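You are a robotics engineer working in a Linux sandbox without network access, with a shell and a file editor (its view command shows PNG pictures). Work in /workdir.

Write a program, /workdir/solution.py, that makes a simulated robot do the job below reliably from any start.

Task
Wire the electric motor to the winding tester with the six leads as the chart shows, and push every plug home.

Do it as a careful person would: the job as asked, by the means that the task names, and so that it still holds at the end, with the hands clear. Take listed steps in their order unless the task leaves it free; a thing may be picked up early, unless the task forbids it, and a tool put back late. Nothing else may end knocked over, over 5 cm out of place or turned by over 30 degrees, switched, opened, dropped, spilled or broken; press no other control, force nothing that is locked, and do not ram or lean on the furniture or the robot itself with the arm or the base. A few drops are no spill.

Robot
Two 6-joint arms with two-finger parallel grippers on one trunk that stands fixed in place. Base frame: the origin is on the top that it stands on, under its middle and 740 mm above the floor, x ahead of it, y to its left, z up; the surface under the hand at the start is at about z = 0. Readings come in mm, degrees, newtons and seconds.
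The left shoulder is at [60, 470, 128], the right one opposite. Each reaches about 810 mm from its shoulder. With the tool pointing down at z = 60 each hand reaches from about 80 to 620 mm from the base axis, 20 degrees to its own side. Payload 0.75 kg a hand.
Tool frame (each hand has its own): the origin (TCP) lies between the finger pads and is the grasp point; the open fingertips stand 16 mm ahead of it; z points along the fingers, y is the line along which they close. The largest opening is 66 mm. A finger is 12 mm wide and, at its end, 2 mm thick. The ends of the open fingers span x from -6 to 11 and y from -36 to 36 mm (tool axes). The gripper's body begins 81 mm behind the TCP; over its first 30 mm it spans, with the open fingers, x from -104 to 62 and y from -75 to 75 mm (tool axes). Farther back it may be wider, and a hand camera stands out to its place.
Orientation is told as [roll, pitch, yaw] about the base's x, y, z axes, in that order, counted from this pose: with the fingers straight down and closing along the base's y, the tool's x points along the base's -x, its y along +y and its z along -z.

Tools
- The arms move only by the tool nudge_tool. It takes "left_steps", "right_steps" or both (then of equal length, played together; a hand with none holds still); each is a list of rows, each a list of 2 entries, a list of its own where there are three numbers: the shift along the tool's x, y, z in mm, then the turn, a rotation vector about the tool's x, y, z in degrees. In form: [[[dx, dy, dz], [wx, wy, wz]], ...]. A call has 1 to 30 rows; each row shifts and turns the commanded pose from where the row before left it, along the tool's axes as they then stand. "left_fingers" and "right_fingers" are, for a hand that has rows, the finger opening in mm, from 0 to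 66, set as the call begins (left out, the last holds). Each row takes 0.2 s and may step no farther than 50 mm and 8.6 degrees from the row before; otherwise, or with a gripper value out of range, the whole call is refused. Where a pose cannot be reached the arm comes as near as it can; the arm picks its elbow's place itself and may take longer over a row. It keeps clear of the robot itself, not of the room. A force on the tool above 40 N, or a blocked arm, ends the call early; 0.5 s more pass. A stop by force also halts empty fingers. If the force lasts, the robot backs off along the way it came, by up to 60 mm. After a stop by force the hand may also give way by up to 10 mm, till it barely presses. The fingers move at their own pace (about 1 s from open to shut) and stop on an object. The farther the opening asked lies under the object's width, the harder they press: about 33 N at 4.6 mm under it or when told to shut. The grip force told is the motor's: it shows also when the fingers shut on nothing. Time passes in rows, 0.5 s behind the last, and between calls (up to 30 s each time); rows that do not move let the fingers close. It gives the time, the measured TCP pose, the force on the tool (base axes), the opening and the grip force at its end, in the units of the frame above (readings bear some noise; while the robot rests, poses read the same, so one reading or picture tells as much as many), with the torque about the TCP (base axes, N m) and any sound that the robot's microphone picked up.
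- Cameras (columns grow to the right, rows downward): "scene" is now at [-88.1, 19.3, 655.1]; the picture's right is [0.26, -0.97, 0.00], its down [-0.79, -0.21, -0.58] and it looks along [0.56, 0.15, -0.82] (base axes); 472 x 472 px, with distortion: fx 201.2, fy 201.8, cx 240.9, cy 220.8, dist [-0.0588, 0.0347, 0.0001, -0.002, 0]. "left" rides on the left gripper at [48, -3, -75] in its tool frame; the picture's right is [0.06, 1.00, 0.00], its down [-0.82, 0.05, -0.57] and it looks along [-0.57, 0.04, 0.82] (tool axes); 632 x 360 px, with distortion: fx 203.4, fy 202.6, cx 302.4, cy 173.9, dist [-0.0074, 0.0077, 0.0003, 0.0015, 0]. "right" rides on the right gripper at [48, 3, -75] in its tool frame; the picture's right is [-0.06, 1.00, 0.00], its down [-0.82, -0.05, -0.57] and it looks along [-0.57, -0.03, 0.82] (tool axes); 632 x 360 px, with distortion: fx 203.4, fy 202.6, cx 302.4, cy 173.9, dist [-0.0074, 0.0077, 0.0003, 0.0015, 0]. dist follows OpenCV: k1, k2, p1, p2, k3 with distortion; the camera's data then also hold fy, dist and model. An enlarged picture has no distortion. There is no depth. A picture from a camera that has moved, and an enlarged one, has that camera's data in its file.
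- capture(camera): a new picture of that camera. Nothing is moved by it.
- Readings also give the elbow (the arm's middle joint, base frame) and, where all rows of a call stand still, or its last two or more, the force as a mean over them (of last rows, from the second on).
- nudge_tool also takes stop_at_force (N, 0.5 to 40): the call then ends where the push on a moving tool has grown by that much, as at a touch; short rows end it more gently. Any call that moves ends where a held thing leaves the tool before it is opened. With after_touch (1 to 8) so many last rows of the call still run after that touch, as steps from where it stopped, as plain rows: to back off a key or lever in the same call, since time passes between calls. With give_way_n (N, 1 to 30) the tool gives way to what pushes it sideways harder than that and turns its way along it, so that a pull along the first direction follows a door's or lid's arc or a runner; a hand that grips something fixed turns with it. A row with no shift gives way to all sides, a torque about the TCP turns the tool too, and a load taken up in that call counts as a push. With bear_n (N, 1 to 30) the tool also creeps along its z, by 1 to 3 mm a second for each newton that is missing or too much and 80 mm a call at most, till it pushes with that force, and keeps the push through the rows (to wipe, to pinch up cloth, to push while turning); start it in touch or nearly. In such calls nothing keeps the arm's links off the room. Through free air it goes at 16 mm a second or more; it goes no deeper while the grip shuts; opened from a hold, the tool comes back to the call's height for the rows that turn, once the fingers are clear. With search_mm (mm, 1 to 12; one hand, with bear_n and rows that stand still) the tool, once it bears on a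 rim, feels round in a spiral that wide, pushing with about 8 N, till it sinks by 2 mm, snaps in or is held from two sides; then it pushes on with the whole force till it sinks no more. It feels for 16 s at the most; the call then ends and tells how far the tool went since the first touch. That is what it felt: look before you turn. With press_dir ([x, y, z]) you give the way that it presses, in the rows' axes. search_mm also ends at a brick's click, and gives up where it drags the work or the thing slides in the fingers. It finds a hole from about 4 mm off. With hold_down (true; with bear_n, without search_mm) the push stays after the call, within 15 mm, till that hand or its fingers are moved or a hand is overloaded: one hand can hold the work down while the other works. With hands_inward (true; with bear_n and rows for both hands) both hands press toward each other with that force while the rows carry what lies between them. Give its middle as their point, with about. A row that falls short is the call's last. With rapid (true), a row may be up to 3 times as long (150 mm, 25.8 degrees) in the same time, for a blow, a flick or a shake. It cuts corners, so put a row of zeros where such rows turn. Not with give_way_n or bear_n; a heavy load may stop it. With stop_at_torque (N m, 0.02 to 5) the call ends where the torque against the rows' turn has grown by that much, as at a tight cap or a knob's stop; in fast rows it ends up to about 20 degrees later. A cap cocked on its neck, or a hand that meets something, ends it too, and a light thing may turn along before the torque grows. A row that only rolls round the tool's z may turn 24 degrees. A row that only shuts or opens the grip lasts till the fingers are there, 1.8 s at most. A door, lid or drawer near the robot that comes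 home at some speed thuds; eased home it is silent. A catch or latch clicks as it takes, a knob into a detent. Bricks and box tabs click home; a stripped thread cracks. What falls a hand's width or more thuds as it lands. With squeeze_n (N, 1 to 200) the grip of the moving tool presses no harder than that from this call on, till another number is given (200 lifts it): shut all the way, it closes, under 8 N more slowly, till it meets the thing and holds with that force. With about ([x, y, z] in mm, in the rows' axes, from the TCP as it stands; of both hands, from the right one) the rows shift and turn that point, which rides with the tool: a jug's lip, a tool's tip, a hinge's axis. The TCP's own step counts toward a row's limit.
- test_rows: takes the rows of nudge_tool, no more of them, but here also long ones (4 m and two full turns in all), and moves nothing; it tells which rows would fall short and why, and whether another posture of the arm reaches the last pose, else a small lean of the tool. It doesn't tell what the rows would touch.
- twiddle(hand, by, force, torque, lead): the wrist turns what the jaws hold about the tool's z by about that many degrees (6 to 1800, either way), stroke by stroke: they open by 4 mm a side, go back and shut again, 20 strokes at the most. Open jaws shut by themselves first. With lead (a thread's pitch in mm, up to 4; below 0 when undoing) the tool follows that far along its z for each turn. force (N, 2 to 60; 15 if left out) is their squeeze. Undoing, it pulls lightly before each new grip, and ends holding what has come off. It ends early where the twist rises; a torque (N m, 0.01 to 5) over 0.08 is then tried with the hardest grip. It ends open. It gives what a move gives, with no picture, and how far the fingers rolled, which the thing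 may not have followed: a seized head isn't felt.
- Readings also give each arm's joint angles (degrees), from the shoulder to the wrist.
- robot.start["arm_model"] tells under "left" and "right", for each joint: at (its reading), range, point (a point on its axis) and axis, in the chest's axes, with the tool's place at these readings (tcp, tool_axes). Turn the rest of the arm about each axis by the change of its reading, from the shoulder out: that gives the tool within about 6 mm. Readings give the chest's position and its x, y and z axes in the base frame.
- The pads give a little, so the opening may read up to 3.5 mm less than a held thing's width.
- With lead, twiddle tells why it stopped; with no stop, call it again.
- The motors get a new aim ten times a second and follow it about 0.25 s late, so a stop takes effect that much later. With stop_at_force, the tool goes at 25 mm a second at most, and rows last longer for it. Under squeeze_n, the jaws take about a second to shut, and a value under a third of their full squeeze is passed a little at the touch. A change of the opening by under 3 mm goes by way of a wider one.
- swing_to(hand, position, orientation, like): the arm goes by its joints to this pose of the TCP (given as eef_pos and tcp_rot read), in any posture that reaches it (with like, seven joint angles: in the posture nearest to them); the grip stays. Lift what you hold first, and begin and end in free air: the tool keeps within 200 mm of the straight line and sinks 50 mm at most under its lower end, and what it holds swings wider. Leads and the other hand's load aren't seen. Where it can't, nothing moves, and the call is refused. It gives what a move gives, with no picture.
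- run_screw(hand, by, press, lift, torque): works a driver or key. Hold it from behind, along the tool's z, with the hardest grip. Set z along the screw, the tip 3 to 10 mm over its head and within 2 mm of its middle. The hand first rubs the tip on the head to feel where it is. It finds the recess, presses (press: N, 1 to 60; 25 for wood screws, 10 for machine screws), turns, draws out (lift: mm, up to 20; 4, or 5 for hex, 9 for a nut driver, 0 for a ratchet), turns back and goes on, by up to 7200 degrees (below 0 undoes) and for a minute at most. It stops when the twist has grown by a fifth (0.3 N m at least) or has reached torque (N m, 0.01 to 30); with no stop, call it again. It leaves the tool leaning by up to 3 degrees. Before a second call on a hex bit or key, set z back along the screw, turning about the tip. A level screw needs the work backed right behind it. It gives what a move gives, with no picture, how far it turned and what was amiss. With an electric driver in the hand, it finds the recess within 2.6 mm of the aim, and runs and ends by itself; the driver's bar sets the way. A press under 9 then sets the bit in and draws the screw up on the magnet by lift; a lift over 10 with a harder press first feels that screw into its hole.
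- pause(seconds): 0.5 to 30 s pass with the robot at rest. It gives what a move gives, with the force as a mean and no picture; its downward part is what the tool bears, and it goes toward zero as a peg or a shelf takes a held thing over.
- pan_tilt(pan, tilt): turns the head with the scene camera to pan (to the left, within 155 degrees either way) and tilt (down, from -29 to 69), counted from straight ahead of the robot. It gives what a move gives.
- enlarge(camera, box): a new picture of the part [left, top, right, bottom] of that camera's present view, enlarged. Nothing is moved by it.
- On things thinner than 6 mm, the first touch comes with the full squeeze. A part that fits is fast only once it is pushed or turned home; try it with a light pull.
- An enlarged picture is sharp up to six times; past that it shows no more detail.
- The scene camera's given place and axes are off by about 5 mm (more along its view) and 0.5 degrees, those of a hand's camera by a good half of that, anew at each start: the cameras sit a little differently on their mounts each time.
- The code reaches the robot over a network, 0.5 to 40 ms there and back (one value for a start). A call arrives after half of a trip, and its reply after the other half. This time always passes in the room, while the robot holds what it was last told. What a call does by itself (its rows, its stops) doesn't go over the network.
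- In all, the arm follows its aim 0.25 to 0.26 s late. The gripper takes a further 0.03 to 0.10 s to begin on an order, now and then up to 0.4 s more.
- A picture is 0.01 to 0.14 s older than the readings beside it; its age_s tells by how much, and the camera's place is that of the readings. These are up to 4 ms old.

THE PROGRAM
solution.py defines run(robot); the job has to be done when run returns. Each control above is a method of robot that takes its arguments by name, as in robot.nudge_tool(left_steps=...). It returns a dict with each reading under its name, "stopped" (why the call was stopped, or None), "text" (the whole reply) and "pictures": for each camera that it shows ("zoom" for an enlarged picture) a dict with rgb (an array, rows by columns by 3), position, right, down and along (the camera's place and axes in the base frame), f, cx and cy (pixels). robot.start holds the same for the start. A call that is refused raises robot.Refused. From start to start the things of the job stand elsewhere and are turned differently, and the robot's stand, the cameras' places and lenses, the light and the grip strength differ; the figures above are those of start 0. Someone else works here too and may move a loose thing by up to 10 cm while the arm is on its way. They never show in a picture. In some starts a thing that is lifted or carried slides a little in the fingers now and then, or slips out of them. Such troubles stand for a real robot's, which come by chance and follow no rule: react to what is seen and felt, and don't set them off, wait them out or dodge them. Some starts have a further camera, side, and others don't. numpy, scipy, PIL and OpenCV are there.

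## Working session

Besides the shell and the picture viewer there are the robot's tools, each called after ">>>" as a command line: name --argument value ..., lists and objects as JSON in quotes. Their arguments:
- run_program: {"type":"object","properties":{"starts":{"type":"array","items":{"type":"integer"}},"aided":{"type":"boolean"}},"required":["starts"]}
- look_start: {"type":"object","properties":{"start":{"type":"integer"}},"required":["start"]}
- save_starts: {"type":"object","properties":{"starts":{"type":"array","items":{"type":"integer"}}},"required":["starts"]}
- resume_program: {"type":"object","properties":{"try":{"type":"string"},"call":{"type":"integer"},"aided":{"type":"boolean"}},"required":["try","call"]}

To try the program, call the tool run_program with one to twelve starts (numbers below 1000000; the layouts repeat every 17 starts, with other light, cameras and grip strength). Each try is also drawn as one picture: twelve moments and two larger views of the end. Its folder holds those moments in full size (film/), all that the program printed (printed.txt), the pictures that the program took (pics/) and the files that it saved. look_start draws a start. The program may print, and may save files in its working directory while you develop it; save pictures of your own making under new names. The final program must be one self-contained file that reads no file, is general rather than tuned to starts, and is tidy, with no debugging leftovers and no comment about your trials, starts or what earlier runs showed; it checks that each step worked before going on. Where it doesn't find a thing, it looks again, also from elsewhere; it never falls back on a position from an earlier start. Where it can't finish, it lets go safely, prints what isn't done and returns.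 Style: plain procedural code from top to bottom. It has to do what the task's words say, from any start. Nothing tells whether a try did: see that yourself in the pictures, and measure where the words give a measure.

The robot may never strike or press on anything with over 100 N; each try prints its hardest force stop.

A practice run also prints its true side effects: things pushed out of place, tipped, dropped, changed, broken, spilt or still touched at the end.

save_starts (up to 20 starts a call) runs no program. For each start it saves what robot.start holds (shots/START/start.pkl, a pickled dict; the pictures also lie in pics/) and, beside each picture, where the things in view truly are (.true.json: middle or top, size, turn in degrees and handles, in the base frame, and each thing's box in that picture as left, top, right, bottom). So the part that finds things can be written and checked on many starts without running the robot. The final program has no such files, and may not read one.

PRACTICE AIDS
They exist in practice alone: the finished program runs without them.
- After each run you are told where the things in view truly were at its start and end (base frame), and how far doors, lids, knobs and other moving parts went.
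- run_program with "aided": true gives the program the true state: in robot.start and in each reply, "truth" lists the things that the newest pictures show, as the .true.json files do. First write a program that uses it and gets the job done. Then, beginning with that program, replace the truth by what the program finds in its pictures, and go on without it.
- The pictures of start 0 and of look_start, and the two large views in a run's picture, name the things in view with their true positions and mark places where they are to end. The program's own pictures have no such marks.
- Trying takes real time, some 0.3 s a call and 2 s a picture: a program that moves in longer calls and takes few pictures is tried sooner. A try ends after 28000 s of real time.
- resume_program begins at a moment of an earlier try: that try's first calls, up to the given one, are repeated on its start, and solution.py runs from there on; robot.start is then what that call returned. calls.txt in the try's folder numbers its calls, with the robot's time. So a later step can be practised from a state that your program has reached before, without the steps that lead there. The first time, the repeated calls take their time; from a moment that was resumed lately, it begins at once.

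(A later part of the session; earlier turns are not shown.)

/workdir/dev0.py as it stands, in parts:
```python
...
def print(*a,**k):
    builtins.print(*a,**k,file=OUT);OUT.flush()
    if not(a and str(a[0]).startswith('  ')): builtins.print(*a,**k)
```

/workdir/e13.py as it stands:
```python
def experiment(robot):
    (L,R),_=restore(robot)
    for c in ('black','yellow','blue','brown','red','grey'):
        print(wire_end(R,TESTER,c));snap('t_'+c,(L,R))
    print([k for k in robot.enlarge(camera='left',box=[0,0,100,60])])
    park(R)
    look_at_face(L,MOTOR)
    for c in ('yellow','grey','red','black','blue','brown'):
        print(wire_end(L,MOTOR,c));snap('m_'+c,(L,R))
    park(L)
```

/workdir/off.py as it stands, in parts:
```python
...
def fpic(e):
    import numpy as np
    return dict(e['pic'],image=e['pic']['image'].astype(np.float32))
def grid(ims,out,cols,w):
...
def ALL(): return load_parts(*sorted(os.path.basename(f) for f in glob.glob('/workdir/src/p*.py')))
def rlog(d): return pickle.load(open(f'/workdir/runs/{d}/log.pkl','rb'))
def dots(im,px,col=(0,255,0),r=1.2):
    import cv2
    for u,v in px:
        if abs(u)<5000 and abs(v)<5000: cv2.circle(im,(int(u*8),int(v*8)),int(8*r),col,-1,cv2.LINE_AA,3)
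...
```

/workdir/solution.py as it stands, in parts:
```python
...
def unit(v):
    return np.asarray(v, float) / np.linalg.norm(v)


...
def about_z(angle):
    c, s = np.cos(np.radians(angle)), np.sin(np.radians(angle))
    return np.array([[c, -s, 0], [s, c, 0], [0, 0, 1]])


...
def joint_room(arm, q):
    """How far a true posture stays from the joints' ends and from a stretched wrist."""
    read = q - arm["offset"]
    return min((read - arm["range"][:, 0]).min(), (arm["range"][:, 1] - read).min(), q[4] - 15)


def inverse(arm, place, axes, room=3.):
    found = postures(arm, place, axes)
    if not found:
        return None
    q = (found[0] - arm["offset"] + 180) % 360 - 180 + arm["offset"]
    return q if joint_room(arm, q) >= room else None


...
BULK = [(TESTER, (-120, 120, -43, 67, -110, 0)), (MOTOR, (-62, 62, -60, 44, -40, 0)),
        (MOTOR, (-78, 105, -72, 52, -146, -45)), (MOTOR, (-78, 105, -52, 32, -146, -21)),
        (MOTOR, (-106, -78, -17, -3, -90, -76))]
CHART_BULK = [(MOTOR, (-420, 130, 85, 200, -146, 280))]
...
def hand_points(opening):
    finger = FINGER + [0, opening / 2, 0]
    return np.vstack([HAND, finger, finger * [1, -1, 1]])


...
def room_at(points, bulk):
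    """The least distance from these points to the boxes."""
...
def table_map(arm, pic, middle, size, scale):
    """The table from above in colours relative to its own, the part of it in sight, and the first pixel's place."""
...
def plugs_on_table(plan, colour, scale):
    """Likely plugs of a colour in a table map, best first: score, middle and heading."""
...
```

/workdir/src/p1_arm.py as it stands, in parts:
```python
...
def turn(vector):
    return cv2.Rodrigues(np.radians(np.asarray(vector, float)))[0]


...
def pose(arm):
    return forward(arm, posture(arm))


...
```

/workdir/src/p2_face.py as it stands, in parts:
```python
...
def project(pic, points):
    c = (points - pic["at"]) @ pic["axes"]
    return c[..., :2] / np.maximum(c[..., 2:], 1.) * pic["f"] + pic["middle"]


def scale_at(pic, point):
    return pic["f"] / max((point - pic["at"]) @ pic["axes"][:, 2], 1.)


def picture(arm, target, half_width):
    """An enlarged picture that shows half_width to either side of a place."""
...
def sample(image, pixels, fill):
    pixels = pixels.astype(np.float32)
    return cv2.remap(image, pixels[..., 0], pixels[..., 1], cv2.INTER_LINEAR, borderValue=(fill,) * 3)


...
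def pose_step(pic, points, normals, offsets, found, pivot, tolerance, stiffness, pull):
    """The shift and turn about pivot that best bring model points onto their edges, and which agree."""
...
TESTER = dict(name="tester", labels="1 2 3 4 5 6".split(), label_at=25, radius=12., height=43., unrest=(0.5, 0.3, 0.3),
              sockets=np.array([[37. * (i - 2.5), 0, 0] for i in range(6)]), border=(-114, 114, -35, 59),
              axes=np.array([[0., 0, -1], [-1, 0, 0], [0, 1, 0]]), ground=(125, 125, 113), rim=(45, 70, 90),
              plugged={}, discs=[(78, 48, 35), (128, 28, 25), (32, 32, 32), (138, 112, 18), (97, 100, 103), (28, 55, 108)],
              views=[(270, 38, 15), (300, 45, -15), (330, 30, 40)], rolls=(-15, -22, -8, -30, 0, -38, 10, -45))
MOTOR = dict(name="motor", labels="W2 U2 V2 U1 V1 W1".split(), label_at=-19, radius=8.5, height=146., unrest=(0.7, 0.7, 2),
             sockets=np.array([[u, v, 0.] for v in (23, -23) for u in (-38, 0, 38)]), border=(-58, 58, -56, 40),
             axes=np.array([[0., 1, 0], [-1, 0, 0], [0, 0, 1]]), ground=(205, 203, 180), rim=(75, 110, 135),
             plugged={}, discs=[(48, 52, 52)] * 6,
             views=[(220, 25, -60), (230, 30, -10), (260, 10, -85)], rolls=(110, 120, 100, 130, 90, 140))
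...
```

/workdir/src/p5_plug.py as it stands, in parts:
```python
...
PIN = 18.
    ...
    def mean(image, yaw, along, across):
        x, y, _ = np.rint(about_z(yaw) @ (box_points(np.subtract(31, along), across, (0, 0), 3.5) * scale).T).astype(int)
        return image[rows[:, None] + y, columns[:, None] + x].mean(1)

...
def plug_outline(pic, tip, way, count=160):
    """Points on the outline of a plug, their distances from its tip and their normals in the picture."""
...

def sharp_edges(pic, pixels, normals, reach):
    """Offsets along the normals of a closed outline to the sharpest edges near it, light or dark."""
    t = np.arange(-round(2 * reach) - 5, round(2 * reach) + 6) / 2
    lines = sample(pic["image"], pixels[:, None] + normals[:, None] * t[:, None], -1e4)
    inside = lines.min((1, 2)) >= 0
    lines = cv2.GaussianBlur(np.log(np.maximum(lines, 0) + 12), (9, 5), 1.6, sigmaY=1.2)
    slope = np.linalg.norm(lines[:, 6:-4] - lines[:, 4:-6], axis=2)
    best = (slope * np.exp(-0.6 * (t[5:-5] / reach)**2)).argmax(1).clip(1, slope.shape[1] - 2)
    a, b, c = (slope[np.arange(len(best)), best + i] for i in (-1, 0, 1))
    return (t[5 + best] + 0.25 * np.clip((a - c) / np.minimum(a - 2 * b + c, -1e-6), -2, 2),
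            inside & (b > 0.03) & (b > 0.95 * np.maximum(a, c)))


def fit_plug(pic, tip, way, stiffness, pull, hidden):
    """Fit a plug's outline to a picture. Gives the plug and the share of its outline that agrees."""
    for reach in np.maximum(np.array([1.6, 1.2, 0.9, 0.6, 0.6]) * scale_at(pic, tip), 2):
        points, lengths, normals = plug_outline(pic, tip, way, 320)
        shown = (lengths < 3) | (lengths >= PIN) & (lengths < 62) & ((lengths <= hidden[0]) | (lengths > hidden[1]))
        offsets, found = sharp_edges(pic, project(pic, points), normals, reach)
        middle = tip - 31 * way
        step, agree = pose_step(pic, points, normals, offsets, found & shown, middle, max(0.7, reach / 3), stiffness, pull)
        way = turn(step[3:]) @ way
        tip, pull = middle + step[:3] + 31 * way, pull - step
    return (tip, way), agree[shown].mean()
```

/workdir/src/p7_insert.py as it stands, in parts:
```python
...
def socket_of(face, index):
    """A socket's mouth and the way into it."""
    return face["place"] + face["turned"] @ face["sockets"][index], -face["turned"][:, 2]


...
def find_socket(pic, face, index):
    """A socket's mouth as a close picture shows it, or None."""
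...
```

View /workdir/v/a.png

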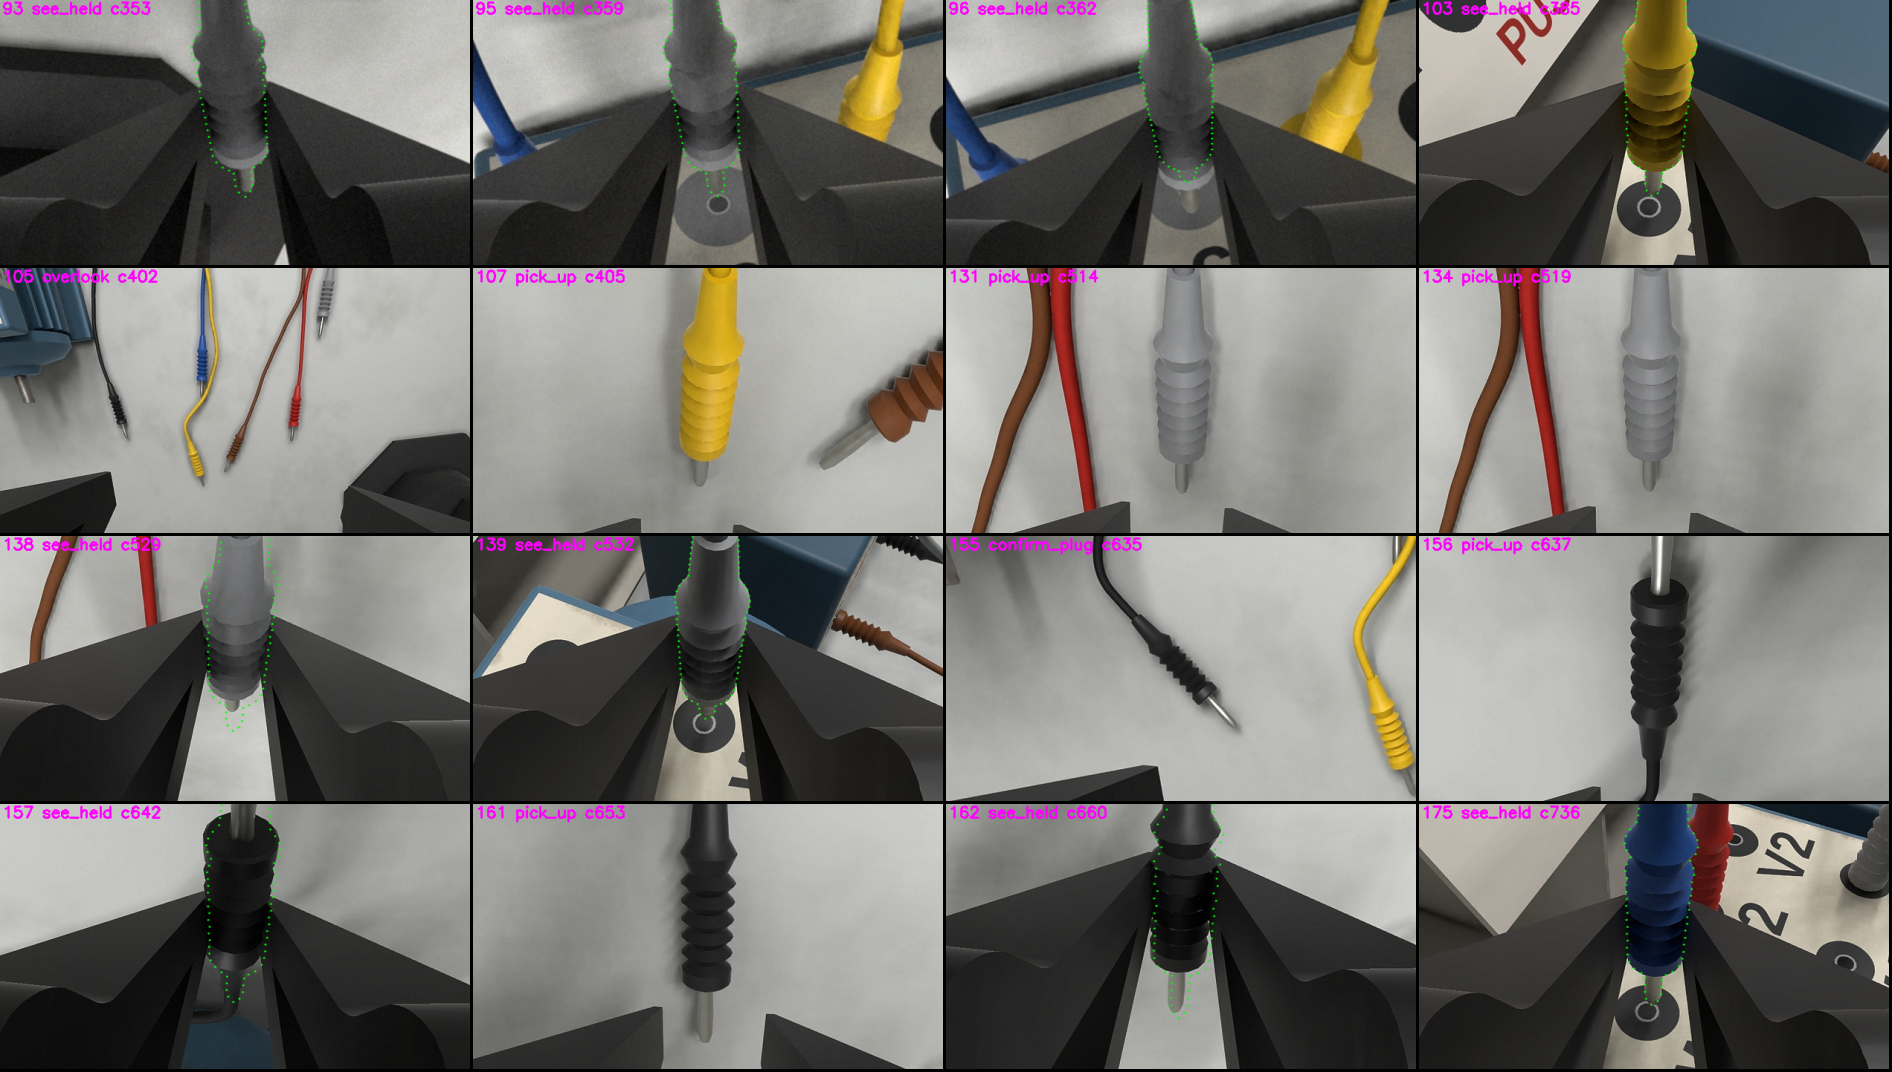

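```bash
cd /workdir && grep -E "snap$|^(tester|motor) .* [0-9]$" runs/018_start1/out.txt | tr -s ' ' | awk '/snap$/{print last, $0}{last=$0}'; awk '/^tester (black 0|yellow 0|blue 0|brown 1)/{p=1} /^(True|False)/{p=0} p&&/push|socket|tester/' runs/018_start1/out.txt | tr -s ' ' | cut -c1-70; cat > t21.py <<'E'
from off import *
globals().update(ALL())
np.set_printoptions(precision=2,suppress=True,linewidth=220)
P=[e for e in rlog('018_start1') if e['tag']=='pic'];ims=[]
for k,e in enumerate(P):
    if e['name']!='see_held': continue
    pic=fpic(e);a=e['arm'];p,A=pose(a);tip=p+A@a['plug'][0]
    for f,(pl,T) in zip((MOTOR,TESTER),e['faces']):
        f['place'],f['turned']=pl,T
        for i in range(6):
            m,n=socket_of(f,i)
            if np.linalg.norm(m-tip)<15:
                import io,contextlib
                with contextlib.redirect_stdout(io.StringIO()): m=find_socket(pic,f,i)
                if m is None: continue
                out=[]
                for r in(f['radius'],3.3,2.6):
                    ang=np.arange(120)*np.pi/60;ring=np.c_[np.cos(ang),np.sin(ang),0*ang]@T.T;pts=m+r*ring
                    al=project(pic,pts+.1*np.cross(ring,T[:,2]))-project(pic,pts);N=np.c_[-al[:,1],al[:,0]]/np.linalg.norm(al,axis=1)[:,None]
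                    J=((project(pic,pts+.01*ring)-project(pic,pts))*N).sum(1)*100
                    o,fd=sharp_edges(pic,project(pic,pts),N,(.6 if r>4 else .3)*scale_at(pic,m));o=o/J
                    M=np.c_[np.cos(ang),np.sin(ang),1+0*ang];w=fd*1.
                    for it in range(8):
                        x=np.linalg.lstsq(M*w[:,None],o*w,rcond=None)[0];w=fd/(1+((o-M@x)/.06)**2)
                    out+=[r+x[2],(w>.5).mean()]
                d=(m-pic['at'])@n
                print(k,f['name'],i,np.round(out,3),'depth change',round(d*(f['radius']/out[0]-1),2))
    if k in(4,13,95,103,124,139,152,173):
        pl,sh=fit_plug(pic,tip,A@a['plug'][1],np.diag([1,1,1,.5,.5,.5]),np.zeros(6),(19,44))
        pts,s,N=plug_outline(pic,*pl,320);o,fd=sharp_edges(pic,project(pic,pts),N,4);px=project(pic,pts)
        im=pic['image'];im=np.clip(im*(200/np.percentile(im,97)),0,255).astype(np.uint8);im=cv2.resize(im,None,fx=2,fy=2)
        shown=(s<3)|(s>=18)&(s<62)&((s<=19)|(s>44));ok=fd&(abs(o)<1.3)
        dots(im,px[shown&ok]*2+.5,(0,255,0),1);dots(im,px[shown&~ok]*2+.5,(255,0,0),1);ims.append(im[:600,480:800])
grid(ims,'a',4,470)
E
python t21.py
```

```text
tester black 0  push 6.8 [-0.26 0.32 16.47] [ 0.04 0.5 -2.58] -11.807906303561639 snap
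tester yellow 0  push 7.9 [ 0.02 0.3 17.57] [-0.1 -1.06 -0.24] -11.847661699579643 snap
tester blue 0  push 8.9 [-0.35 0.28 17.92] [ 0.07 0.79 -0.98] -10.536526818693801 snap
tester brown 1  push 7.0 [-0.5 0.52 16.5 ] [ 0.02 0.22 -2.65] -11.335862659753333 snap
motor grey 3  push 16.0 [-0.23 -0.05 15.14] [ 0.7 -0.92 0. ] -16.605858307992087 snap
motor red 0  push 13.3 [-0.17 0.48 15.92] [-0.4 -1.94 0. ] -14.104678070320459 snap
motor blue 0  push 16.0 [-0.31 0.15 16.04] [ 0.03 -1.45 0. ] -16.00275148335018 snap
motor brown 0  push 16.0 [-0.08 0.41 15.77] [-0.36 -2.93 0. ] -18.00559072298791 snap
tester black 0
 socket 0.51 [-0. -0.6 -0. ]
 push 0.0 [-0.43 1.23 -0.99] [ 0.03 0.38 -0.53] -1.8964113626304142 
 push 0.0 [0.38 0.53 1.49] [ 0.02 0.25 -0.84] -3.237006851394448 
 push 0.0 [0.02 0.39 3.88] [ 0.02 0.25 -1.04] -3.7821752779155573 
 push 0.0 [0.02 0.48 5.07] [ 0.02 0.25 -1.29] -5.595183861991177 
 push 1.2 [0.04 0.51 6.48] [ 0.02 0.23 -1.56] -7.758735704835298 
 push 2.1 [ 0.01 0.43 10.3 ] [ 0.01 0.18 -1.8 ] -5.3234212816036415 
 push 0.0 [-0.45 0.29 11.27] [ 0.03 0.32 -1.91] -7.274455749699598 
 push 1.6 [-0.34 0.56 12.41] [ 0.03 0.43 -2.17] -9.984029597223975 
 push 2.8 [-0.28 0.35 13.3 ] [ 0.04 0.47 -2.34] -11.25918807691685 
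 push 4.5 [-0.29 0.15 13.77] [ 0.04 0.49 -2.41] -13.236710505573063 
 push 6.8 [-0.26 0.32 16.47] [ 0.04 0.5 -2.58] -11.807906303561639 sna
tester yellow 0
 socket 0.48 [-0. -0.8 -0. ]
 push 0.0 [-1.91 -0.65 -2.15] [0.08 0.85 0.56] -3.1273944195731476 
 push 0.7 [-0.02 -0.12 0.96] [0.08 0.84 0.62] -3.814798287535707 
 push 0.0 [ 0.5 -0.33 1.61] [0.05 0.54 0.71] -6.864452284721883 
 push 2.0 [ 0.75 -0.36 1.78] [0.01 0.12 0.79] -9.481073864621221 
 push 4.8 [0.12 0.23 4.97] [0.01 0.05 0.65] -2.9023444713604523 
 push 3.0 [0.3 0.23 6.98] [-0.01 -0.13 0.48] -5.266342589060255 
 push 3.0 [0.3 0.19 9.23] [-0.03 -0.33 0.33] -5.644709055177284 
 push 2.6 [ 0.06 0.19 10.56] [-0.04 -0.43 0.2 ] -6.017910257998134 
 push 3.6 [ 0.08 0.2 11.97] [-0.05 -0.56 0.07] -9.542074996649978 
 push 4.5 [ 0.04 0.08 12.25] [-0.06 -0.68 -0. ] -8.826898695242011 
 push 7.1 [ 0.03 0.05 13.41] [-0.07 -0.81 -0.07] -12.32820677709667 
 push 8.3 [-0.08 -0.09 15.67] [-0.08 -0.93 -0.05] -9.990144954753005 
 push 7.9 [ 0.02 0.3 17.57] [-0.1 -1.06 -0.24] -11.847661699579643 sna
tester blue 0
 socket 0.48 [-0.2 -0.4 0. ]
 push 0.0 [-0.72 -0.83 -2.08] [0.02 0.26 0.5 ] -3.654986512309647 
 push 0.5 [ 0.83 -0.34 -0.3 ] [-0.02 -0.19 0.55] -3.6445732170166147 
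 push 0.8 [ 0.01 -0.07 1.61] [-0.02 -0.21 0.58] -3.310484776786291 
 push 1.0 [-0.41 0.42 2.82] [0. 0.01 0.43] -3.740615283238321 
 push 2.1 [-0.2 0.53 4.91] [0.01 0.14 0.19] -4.57041535420393 
 push 2.0 [-0.22 0.22 5.9 ] [0.02 0.23 0.1 ] -6.028507517528612 
 push 3.5 [-0.22 0.46 9.15] [ 0.03 0.33 -0.11] -6.50097429768674 
 push 1.7 [-0.37 0.58 10.96] [ 0.05 0.5 -0.37] -5.8937458570277474 
 push 1.9 [-0.35 0.37 12.02] [ 0.06 0.63 -0.53] -8.474747154478035 
 push 3.3 [-0.36 0.39 12.74] [ 0.07 0.76 -0.69] -9.471713965646025 
 push 5.3 [-0.16 0.15 13.96] [ 0.07 0.75 -0.78] -13.24617909756789 
 push 6.4 [-0.13 0.14 14.34] [ 0.06 0.72 -0.85] -14.187425373603539 
 push 8.9 [-0.35 0.28 17.92] [ 0.07 0.79 -0.98] -10.536526818693801 sn
tester brown 1
 socket 0.50 [-0.2 -0.6 0. ]
 push 0.0 [ 0.04 1.07 -2.01] [ 0.01 0.12 -0.52] -3.21833018454183 
 push 0.0 [1.19 0.37 0.5 ] [-0.04 -0.4 -0.85] -3.9164701398714254 
 push 0.0 [ 1.04 -0.19 0.66] [-0.09 -0.93 -0.9 ] 0.5734438255686205 
 push 2.8 [ 0.73 -0.13 1.09] [-0.12 -1.3 -0.93] -3.0376808717551933 
 push 5.1 [ 0.4 -0.28 1.39] [-0.14 -1.54 -0.85] -8.944590757503008 
 push 7.0 [-0.51 0.74 5.2 ] [-0.11 -1.21 -1.14] -6.9321724166044945 
 push 4.3 [-0.38 0.78 9.78] [-0.09 -0.97 -1.48] -5.396777377586956 
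 push 0.4 [-0.59 0.56 10.67] [-0.06 -0.65 -1.69] -7.153551322788065 
 push 2.1 [-0.33 0.42 11.65] [-0.05 -0.48 -1.86] -8.457476956365191 
 push 3.6 [-0.36 0.65 12.38] [-0.03 -0.26 -2.13] -10.742178640055261 
 push 5.5 [-0.39 0.72 13.39] [-0.01 -0.03 -2.44] -13.421968623313315 
 push 7.0 [-0.5 0.52 16.5 ] [ 0.02 0.22 -2.65] -11.335862659753333 sna
6 tester 2 [11.86  0.65  3.29  0.79  2.36  0.43] depth change 1.35
13 tester 3 [11.86  0.44  3.35  0.69  2.41  0.41] depth change 1.41
20 tester 5 [11.84  0.6   3.23  0.69  2.4   0.47] depth change 1.54
33 tester 0 [11.91  0.59  3.24  0.91  2.4   0.53] depth change 0.91
95 tester 4 [11.95  0.55  3.12  0.58  2.41  0.51] depth change 0.52
103 motor 2 [8.55 0.93 3.22 0.78 2.47 0.67] depth change -0.64
124 motor 5 [8.58 0.93 3.23 0.86 2.47 0.53] depth change -1.04
125 motor 5 [8.57 0.94 3.22 0.7  2.48 0.69] depth change -0.91
126 motor 5 [8.59 0.93 3.23 0.9  2.48 0.74] depth change -1.07
127 motor 5 [8.6  0.92 3.23 0.59 2.48 0.53] depth change -1.26
139 motor 5 [8.57 0.82 3.23 0.67 2.48 0.54] depth change -0.94
145 motor 1 [8.54 0.93 3.22 0.77 2.47 0.65] depth change -0.57
146 motor 1 [8.57 0.86 3.22 0.82 2.48 0.42] depth change -0.92
152 motor 4 [8.6  0.93 3.23 0.86 2.49 0.71] depth change -1.21
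173 motor 0 [8.56 0.87 3.23 0.85 2.48 0.65] depth change -0.81
174 motor 0 [8.57 0.72 3.23 0.58 2.52 0.44] depth change -0.86
175 motor 0 [8.57 0.84 3.22 0.78 2.48 0.45] depth change -0.82
181 motor 3 [8.57 0.88 3.24 0.75 2.48 0.63] depth change -0.92
182 motor 3 [8.6  0.93 3.23 0.65 2.48 0.5 ] depth change -1.28
```

View /workdir/v/a.png

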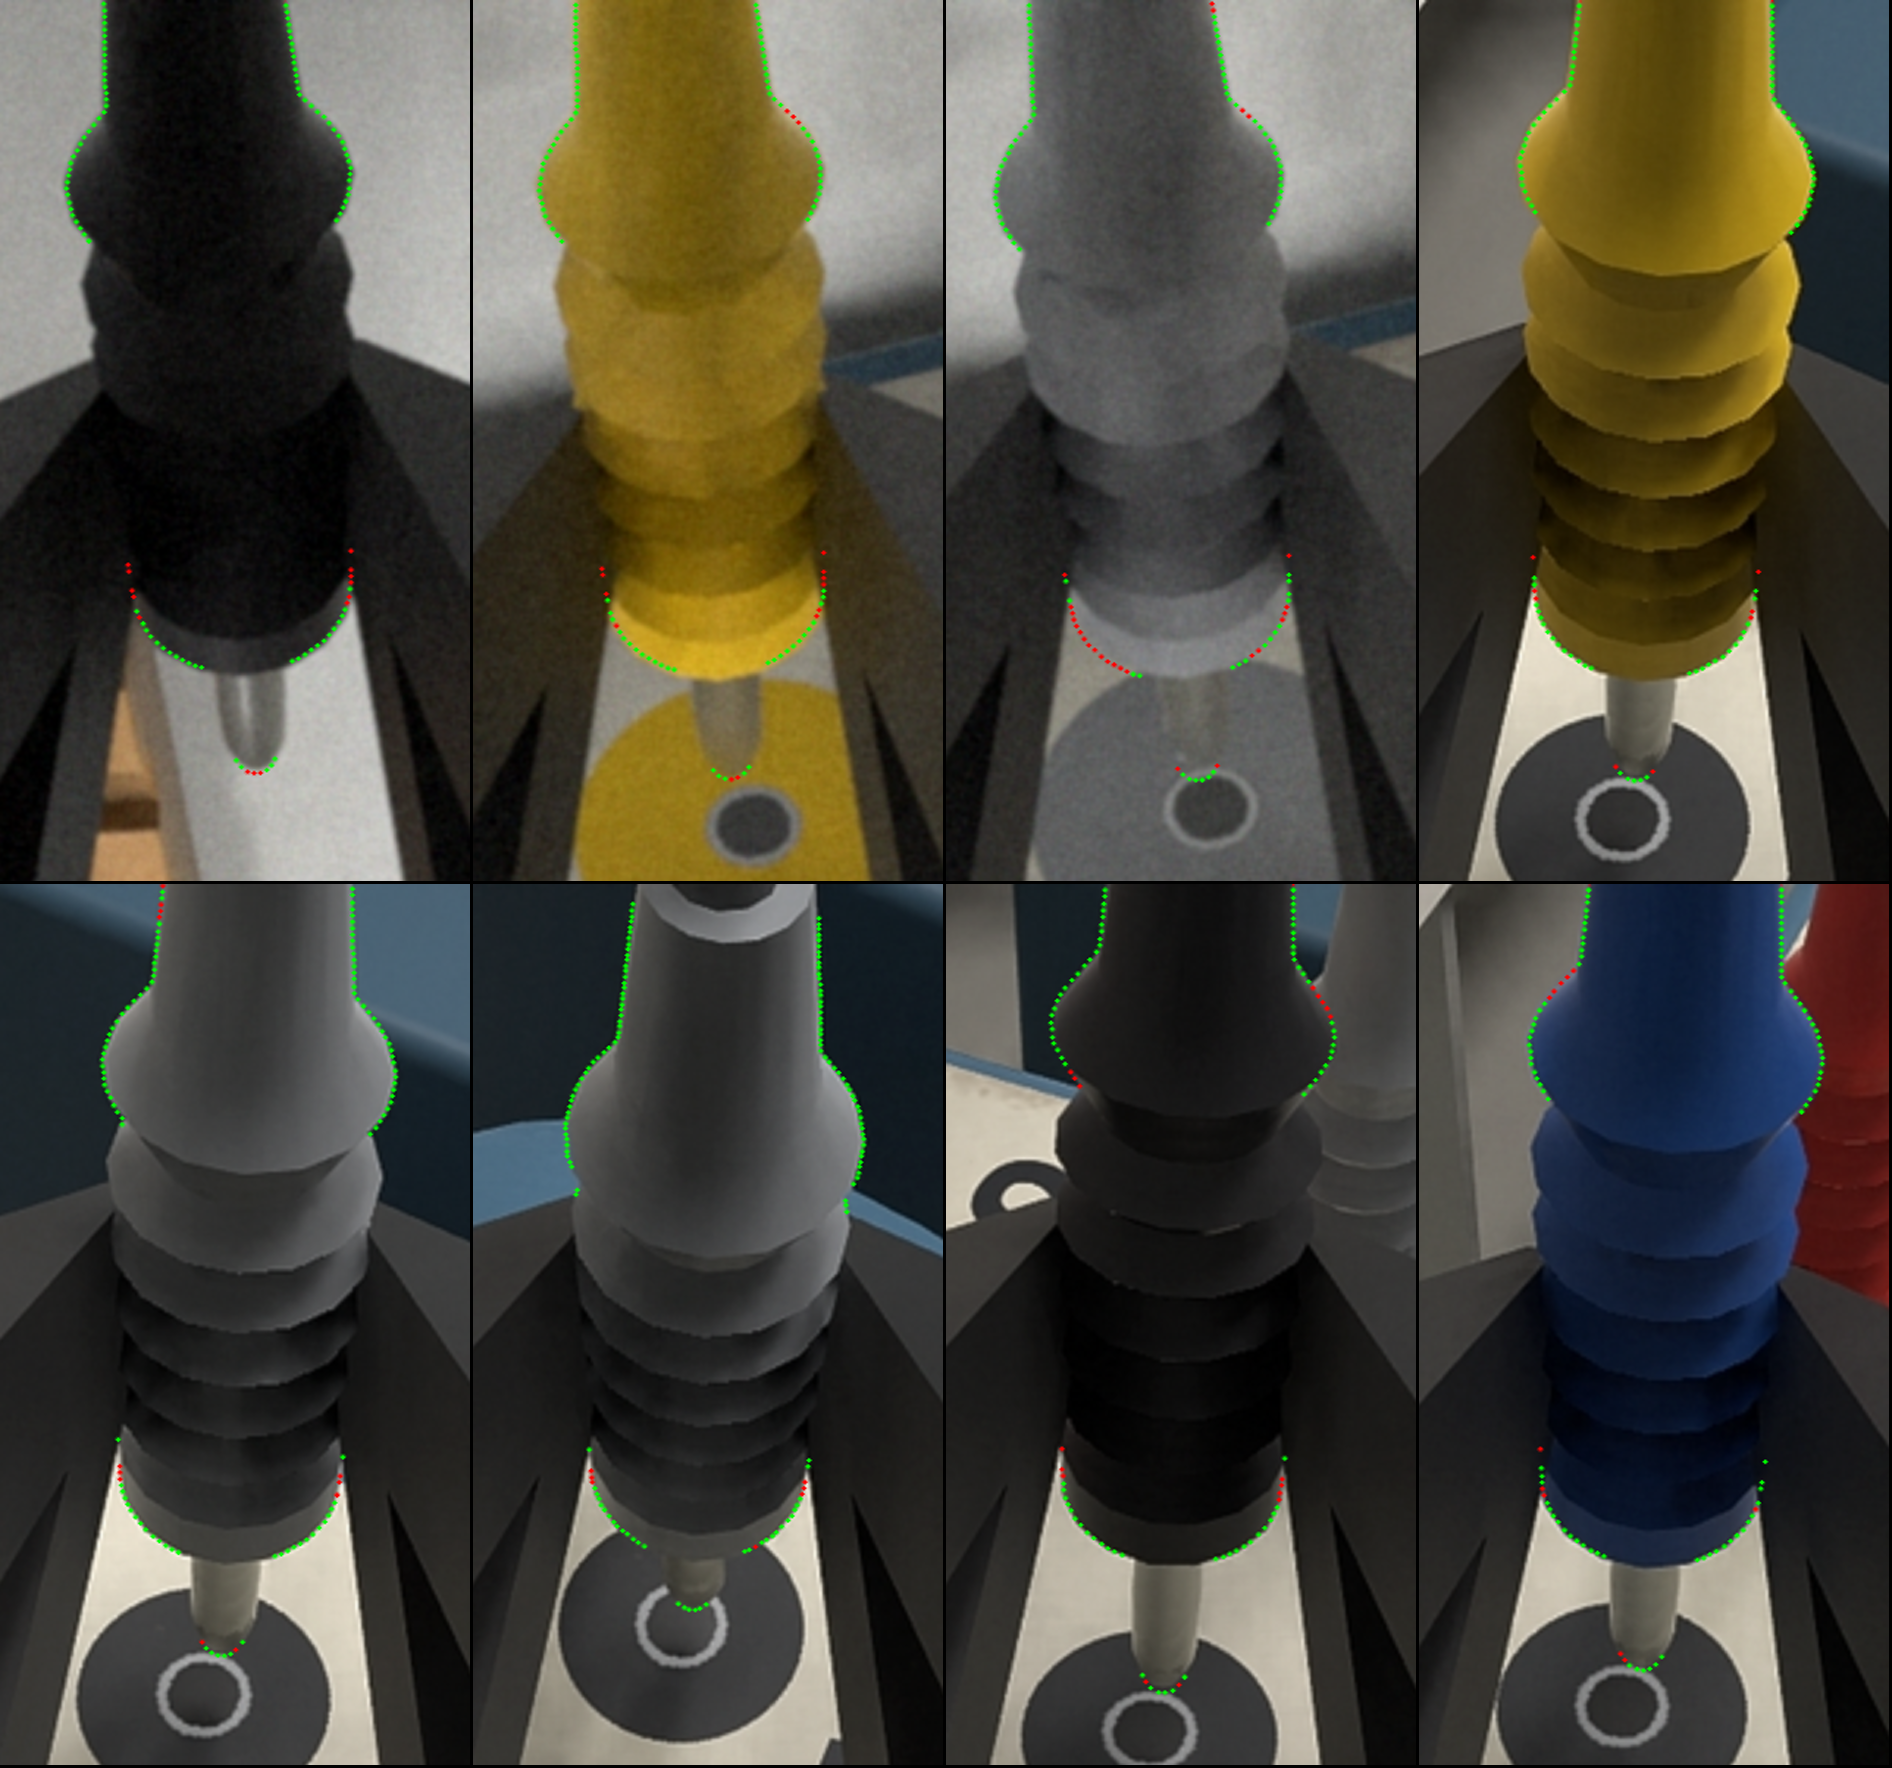

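```bash
cd /workdir && python - <<'E'
s=open('src/p5_plug.py').read()
a=s.index('def sharp_edges')
s=s[:a]+'''def sharp_edges(pic, pixels, normals, reach):
    """Offsets along the normals of an outline to the sharpest edges near it, light or dark, and where there is one."""
    t = np.arange(-round(2 * reach) - 5, round(2 * reach) + 6) / 2
    lines = cv2.GaussianBlur(sample(pic["image"], pixels[:, None] + normals[:, None] * t[:, None], 0), (9, 5), 1.6, sigmaY=1.2)
    slope = np.linalg.norm((lines[:, 6:-4] - lines[:, 4:-6]) / (lines.mean(1, keepdims=True) + 12), axis=2)
    best = (slope * np.exp(-0.6 * (t[5:-5] / reach)**2)).argmax(1).clip(1, slope.shape[1] - 2)
    a, b, c = (slope[np.arange(len(best)), best + i] for i in (-1, 0, 1))
    return (t[5 + best] + 0.25 * np.clip((a - c) / np.minimum(a - 2 * b + c, -1e-6), -2, 2),
            (b > 0.03) & (b > 0.95 * np.maximum(a, c)))


def in_picture(pic, pixels, margin):
    return ((pixels > margin) & (pixels < np.subtract(pic["image"].shape[1::-1], margin + 1))).all(1)


def fit_plug(pic, tip, way, stiffness, hidden):
    """Fit a plug's outline to a picture. Gives the plug and the share of its outline that agrees."""
    pull = np.zeros(6)
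    for reach in np.maximum(np.array([1.6, 1.2, 0.9, 0.6, 0.6]) * scale_at(pic, tip), 2):
        points, lengths, normals = plug_outline(pic, tip, way, 320)
        pixels = project(pic, points)
        shown = (lengths < 3) | (lengths >= PIN) & (lengths < 62) & ((lengths <= hidden[0]) | (lengths > hidden[1]))
        shown &= in_picture(pic, pixels, reach + 3)
        offsets, found = sharp_edges(pic, pixels, normals, reach)
        middle = tip - 31 * way
        step, agree = pose_step(pic, points, normals, offsets, found & shown, middle, max(0.7, reach / 3), stiffness, pull)
        way = turn(step[3:]) @ way
        tip, pull = middle + step[:3] + 31 * way, pull - step
    return (tip, way), agree.sum() / max(shown.sum(), 60)
'''
open('src/p5_plug.py','w').write(s)
s=open('t21.py').read()
a=s.index('    if k in(4')
s=s[:a]+'''    r=[]
    for st in(1,.02):
        pl,sh=fit_plug(pic,tip,A@a['plug'][1],st*np.diag([1,1,1,.5,.5,.5]),(19,44));r+=[A.T@(pl[0]-p),np.degrees(np.arcsin((A.T@pl[1])[2])).round(1),round(sh,2)]
    print('     ',k,a['plug'][0],*r)
'''
open('t21.py','w').write(s)
E
python t21.py
```

```text
      4 [-22.62   0.    22.95] [-22.01  -0.25  22.65] 24.5 0.91 [-21.98  -0.27  22.67] 24.6 0.94
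6 tester 2 [11.94  0.57  3.22  0.69  2.41  0.57] depth change 0.55
      6 [-22.33  -0.33  23.05] [-22.13  -0.26  22.55] 24.1 0.89 [-22.16  -0.25  22.51] 24.1 0.88
      11 [-22.12   0.    26.3 ] [-21.52  -0.02  25.6 ] 24.7 0.83 [-21.43   0.02  25.53] 24.8 0.85
13 tester 3 [11.99  0.57  3.21  0.76  2.44  0.58] depth change 0.14
      13 [-22.23  -0.2   26.17] [-21.44  -0.19  25.85] 24.9 0.88 [-21.4   -0.18  25.79] 24.9 0.88
      18 [-22.24   0.    23.97] [-21.56   0.19  23.76] 24.2 0.92 [-21.52   0.18  23.74] 24.3 0.91
20 tester 5 [11.91  0.56  3.18  0.65  2.38  0.49] depth change 0.89
      20 [-21.8    0.19  23.9 ] [-21.42  -0.01  23.96] 24.5 0.88 [-21.43  -0.09  23.93] 24.5 0.86
      25 [-23.74   0.    23.29] [-23.27   0.5   23.52] 25.0 0.95 [-23.25   0.49  23.52] 25.0 0.94
      31 [-22.76   0.    23.  ] [-22.14   0.47  23.01] 24.9 0.92 [-22.12   0.47  23.05] 25.0 0.95
33 tester 0 [11.97  0.61  3.19  0.83  2.43  0.6 ] depth change 0.26
      33 [-22.4    0.41  23.46] [-22.04   0.12  22.86] 24.8 0.88 [-22.02   0.17  22.78] 24.8 0.86
      38 [-21.46   0.    22.84] [-20.57   0.5   22.35] 25.0 0.89 [-20.5    0.51  22.36] 25.1 0.92
      44 [-24.21   0.    23.71] [-23.72   0.48  23.38] 24.6 0.95 [-23.71   0.5   23.35] 24.6 0.95
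      50 [-23.26   0.    23.46] [-22.08   0.07  22.95] 24.8 0.93 [-22.02   0.08  22.91] 24.9 0.94
      56 [-23.97   0.    23.95] [-23.06   0.38  23.23] 24.6 0.93 [-23.     0.38  23.22] 24.7 0.95
      66 [-26.28   0.    19.64] [-25.95   0.56  20.02] 18.4 0.89 [-25.96   0.57  20.05] 18.3 0.89
      75 [-27.16   0.    20.25] [-25.99  -0.16  19.82] 17.9 0.9 [-25.96  -0.16  19.82] 18.0 0.88
      84 [-25.93   0.    19.98] [-25.19   0.32  20.17] 18.8 0.89 [-25.23   0.33  20.19] 18.8 0.93
      93 [-23.48   0.    22.76] [-22.6    0.47  22.92] 24.8 0.91 [-22.58   0.48  22.9 ] 24.9 0.91
95 tester 4 [11.96  0.6   3.11  0.59  2.45  0.58] depth change 0.34
      95 [-22.85   0.47  23.03] [-22.73  -0.05  22.55] 24.2 0.8 [-22.74  -0.1   22.53] 24.2 0.81
      96 [-17.86  -0.46  30.65] [-17.13  -0.36  29.85] 37.1 0.78 [-17.06  -0.36  29.79] 37.2 0.78
      102 [-23.32   0.    24.33] [-22.47  -0.64  23.84] 24.9 0.91 [-22.38  -0.65  23.75] 25.0 0.93
103 motor 2 [8.58 0.93 3.19 0.68 2.51 0.68] depth change -0.98
      103 [-22.89  -0.59  24.26] [-22.43  -0.75  23.12] 24.2 0.94 [-22.42  -0.74  23.08] 24.2 0.93
      123 [-25.11   0.    23.68] [-23.96  -0.67  24.43] 25.4 0.91 [-23.89  -0.68  24.4 ] 25.5 0.9
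124 motor 5 [8.61 0.93 3.21 0.81 2.51 0.72] depth change -1.38
      124 [-24.01  -0.7   24.43] [-23.84  -0.7   23.84] 25.0 0.96 [-23.85  -0.72  23.83] 24.9 0.95
125 motor 5 [8.6  0.94 3.19 0.78 2.5  0.67] depth change -1.27
      125 [-23.8   -0.7   23.82] [-24.49  -0.52  21.79] 21.8 0.91 [-24.55  -0.49  21.85] 21.7 0.91
126 motor 5 [8.61 0.84 3.2  0.85 2.51 0.78] depth change -1.42
      126 [-24.43  -0.57  21.91] [-24.67  -0.61  21.9 ] 21.5 0.93 [-24.69  -0.61  21.91] 21.4 0.94
127 motor 5 [8.63 0.93 3.19 0.52 2.5  0.53] depth change -1.59
      127 [-24.63  -0.61  21.92] [-24.62  -0.66  21.92] 21.6 0.88 [-24.73  -0.67  21.94] 21.4 0.88
      138 [-23.88   0.    21.25] [-21.66  -0.69  25.98] 32.8 0.89 [-21.47  -0.69  25.99] 33.2 0.92
139 motor 5 [8.59 0.82 3.2  0.68 2.51 0.66] depth change -1.27
      139 [-21.58  -0.69  26.06] [-21.42  -0.68  25.51] 32.9 0.99 [-21.38  -0.68  25.47] 32.9 0.99
      144 [-23.57   0.    23.22] [-22.66  -0.79  23.6 ] 24.7 0.93 [-22.69  -0.77  23.55] 24.6 0.91
145 motor 1 [8.57 0.93 3.19 0.75 2.5  0.76] depth change -0.93
      145 [-22.79  -0.75  23.74] [-22.88  -0.76  23.17] 23.9 0.86 [-22.84  -0.75  23.17] 24.0 0.84
146 motor 1 [8.6  0.84 3.2  0.71 2.5  0.69] depth change -1.27
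      146 [-22.93  -0.73  23.33] [-22.89  -0.61  22.92] 23.6 0.89 [-22.88  -0.59  22.93] 23.6 0.86
      151 [-25.28   0.    21.56] [-24.64  -0.65  22.41] 18.9 0.9 [-24.58  -0.64  22.51] 19.1 0.92
152 motor 4 [8.63 0.9  3.21 0.87 2.52 0.82] depth change -1.54
      152 [-24.6   -0.66  22.57] [-24.6   -0.63  21.88] 18.3 0.86 [-24.58  -0.64  21.86] 18.3 0.85
      157 [-21.48   0.    22.97] [-19.22  -1.13  22.5 ] 25.6 0.63 [-19.08  -1.09  22.46] 25.9 0.63
      162 [-31.43   0.    15.41] [-30.16  -0.98  15.46] 9.0 0.96 [-30.16  -0.96  15.46] 9.1 0.96
      167 [-30.16   0.    15.24] [-29.39  -0.59  15.33] 9.0 0.93 [-29.31  -0.61  15.39] 9.3 0.95
      172 [-21.9   0.   24.5] [-21.24  -0.89  25.68] 24.9 0.86 [-21.16  -0.85  25.74] 25.1 0.92
173 motor 0 [8.59 0.86 3.21 0.77 2.51 0.72] depth change -1.16
      173 [-21.43  -0.84  26.01] [-21.16  -0.8   25.44] 24.7 0.92 [-21.13  -0.82  25.42] 24.7 0.9
174 motor 0 [8.6  0.71 3.21 0.5  2.53 0.5 ] depth change -1.21
      174 [-21.22  -0.84  25.47] [-21.42  -0.85  24.09] 22.7 0.89 [-21.47  -0.86  24.13] 22.7 0.89
175 motor 0 [8.6  0.82 3.19 0.68 2.5  0.62] depth change -1.17
      175 [-21.4   -0.83  24.15] [-21.6   -0.74  23.92] 22.1 0.89 [-21.64  -0.73  23.95] 22.1 0.88
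      180 [-23.4    0.    22.91] [-22.38  -0.56  23.71] 25.1 0.93 [-22.34  -0.57  23.72] 25.2 0.92
181 motor 3 [8.6  0.87 3.22 0.68 2.51 0.7 ] depth change -1.26
      181 [-22.64  -0.51  23.96] [-22.66  -0.6   23.28] 24.1 0.92 [-22.68  -0.62  23.25] 24.1 0.93
182 motor 3 [8.63 0.93 3.2  0.67 2.51 0.53] depth change -1.59
      182 [-22.79  -0.58  23.43] [-22.53  -0.62  23.4 ] 24.5 0.91 [-22.5   -0.62  23.4 ] 24.6 0.9
```

```bash
cd /workdir && ls -l --time-style=full-iso runs/018_start1/{solution.py,log.pkl,snap_t_black.pkl,snap_m_brown.pkl,film.png} solution.py e13.py | cut -c23-; ls -l --time-style=full-iso runs/009_start*/log.pkl e5.py e6.py| cut -c23-; du -sh runs/018_start1; df -h /workdir | tail -1
cat > t22.py <<'E'
from off import *
globals().update(ALL())
np.set_printoptions(precision=2,suppress=True,linewidth=220)
P=[e for e in rlog('018_start1') if e['tag']=='pic']
def env(e):
    for f,(pl,T),pg in zip((MOTOR,TESTER),e['faces'],e['plugged']): f['place'],f['turned'],f['plugged']=pl,T,pg
    return e['arm'],fpic(e)
a,pic=env(P[103]);a['plug']=np.array([-22.52,-0.76,23.26]),unit([-52.31,-.12,23.4])
(tip, way), (mouth, into) = a["plug"], socket_of(MOTOR,2);inward = unit(np.cross([0, 1, 0], way))
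for roll in MOTOR['rolls']:
    across = MOTOR["turned"] @ about_z(roll) @ [0, -1, 0]
    axes = np.c_[into, across, np.cross(into, across)] @ np.array([way, inward, np.cross(way, inward)])
    for d in(-15,18):
        pl=mouth+d*into-axes@tip;q=inverse(a,pl,axes,-50);pts=pl+hand_points(20)@axes.T
        r=[room_at(p[None],BULK+CHART_BULK) for p in pts]
        print(roll,d,q,round(joint_room(a,q),1),round(min(r),1),hand_points(20)[np.argmin(r)])
print(a['range'])
a,pic=env(P[154]);print(plugs_on_table(table_map(a,pic,P[154]['args'][0],(640,480),1.),'black',1.))
E
python t22.py
```

```text
nt       401 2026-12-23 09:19:56.646398708 +0000 e13.py
nt   1003561 1970-01-01 00:00:00.000000000 +0000 runs/018_start1/film.png
nt 126198433 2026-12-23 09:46:43.585363997 +0000 runs/018_start1/log.pkl
nt      4721 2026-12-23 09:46:41.987350339 +0000 runs/018_start1/snap_m_brown.pkl
nt      4593 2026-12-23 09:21:15.036795780 +0000 runs/018_start1/snap_t_black.pkl
nt     58485 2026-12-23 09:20:10.823322451 +0000 runs/018_start1/solution.py
nt     58485 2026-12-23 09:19:56.822561648 +0000 solution.py
nt     1317 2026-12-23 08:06:01.589428532 +0000 e5.py
nt     1445 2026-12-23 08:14:17.374147001 +0000 e6.py
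nt 10858688 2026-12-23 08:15:19.981610259 +0000 runs/009_start0/log.pkl
nt 10858688 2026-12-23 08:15:41.197609306 +0000 runs/009_start1/log.pkl
nt 10858688 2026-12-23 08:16:04.057608280 +0000 runs/009_start10/log.pkl
nt 10858688 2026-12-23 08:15:25.241610023 +0000 runs/009_start11/log.pkl
nt 10858688 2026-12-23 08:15:24.553610054 +0000 runs/009_start2/log.pkl
nt 10858688 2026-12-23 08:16:00.781608427 +0000 runs/009_start3/log.pkl
nt 10858688 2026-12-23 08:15:23.373610107 +0000 runs/009_start4/log.pkl
nt 10858688 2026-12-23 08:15:44.189609172 +0000 runs/009_start5/log.pkl
nt 10858688 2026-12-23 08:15:45.589609109 +0000 runs/009_start6/log.pkl
nt 10858688 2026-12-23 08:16:05.137608231 +0000 runs/009_start7/log.pkl
nt 10858688 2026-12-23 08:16:00.325608447 +0000 runs/009_start8/log.pkl
nt 10858688 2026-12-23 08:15:42.405609252 +0000 runs/009_start9/log.pkl
174M	runs/018_start1
/dev/vda        252G  2.2G   80G   3% /
110 -15 [-21.44  19.95  93.21 -78.7   44.27 -81.03] 29.3 14.4 [-112.   21.  -97.]
110 18 [-21.45  22.66  95.85 -84.21  43.47 -73.39] 28.5 2.0 [-80.67  21.   -97.  ]
120 -15 [-24.88  16.08  99.19 -84.6   31.85 -80.57] 16.9 9.1 [-112.    7.  -97.]
120 18 [-24.89  18.99 101.81 -93.52  31.75 -70.08] 16.8 -1.0 [-80.67   7.   -97.  ]
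100 -15 [-18.93  24.87  85.3  -73.96  56.27 -81.2 ] 41.3 1.0 [ 18. -75. -72.]
100 18 [-18.94  27.34  88.   -77.39  54.98 -75.12] 40.0 1.0 [ 18. -75. -72.]
130 -15 [-29.13  13.42 103.17 -93.04  19.01 -78.17] 4.0 10.3 [-112.  -21.  -97.]
130 18 [ -29.14   16.46  105.79 -108.77   20.08  -61.5 ] 5.1 -0.7 [-80.67 -21.   -97.  ]
90 -15 [-17.32  30.81  75.34 -70.12  68.   -81.64] 39.5 -12.4 [ 18. -75. -98.]
90 18 [-17.32  32.98  78.22 -72.13  66.36 -76.46] 37.3 -12.4 [ 18. -75. -98.]
140 -15 [ -33.96   12.11  105.07 -118.35    6.27  -59.26] -8.7 12.4 [-96.33 -21.   -97.  ]
140 18 [ -33.97   15.22  107.7  -147.54   10.31  -29.8 ] -4.7 1.4 [-65. -21. -97.]
[[-175.  175.]
 [-104.   70.]
 [   2.  178.]
 [-175.  175.]
 [-105.  126.]
 [-175.  175.]]
[(np.float64(0.47845100576818583), array([436.5, 324.5,   6. ]), 120.0)]
```

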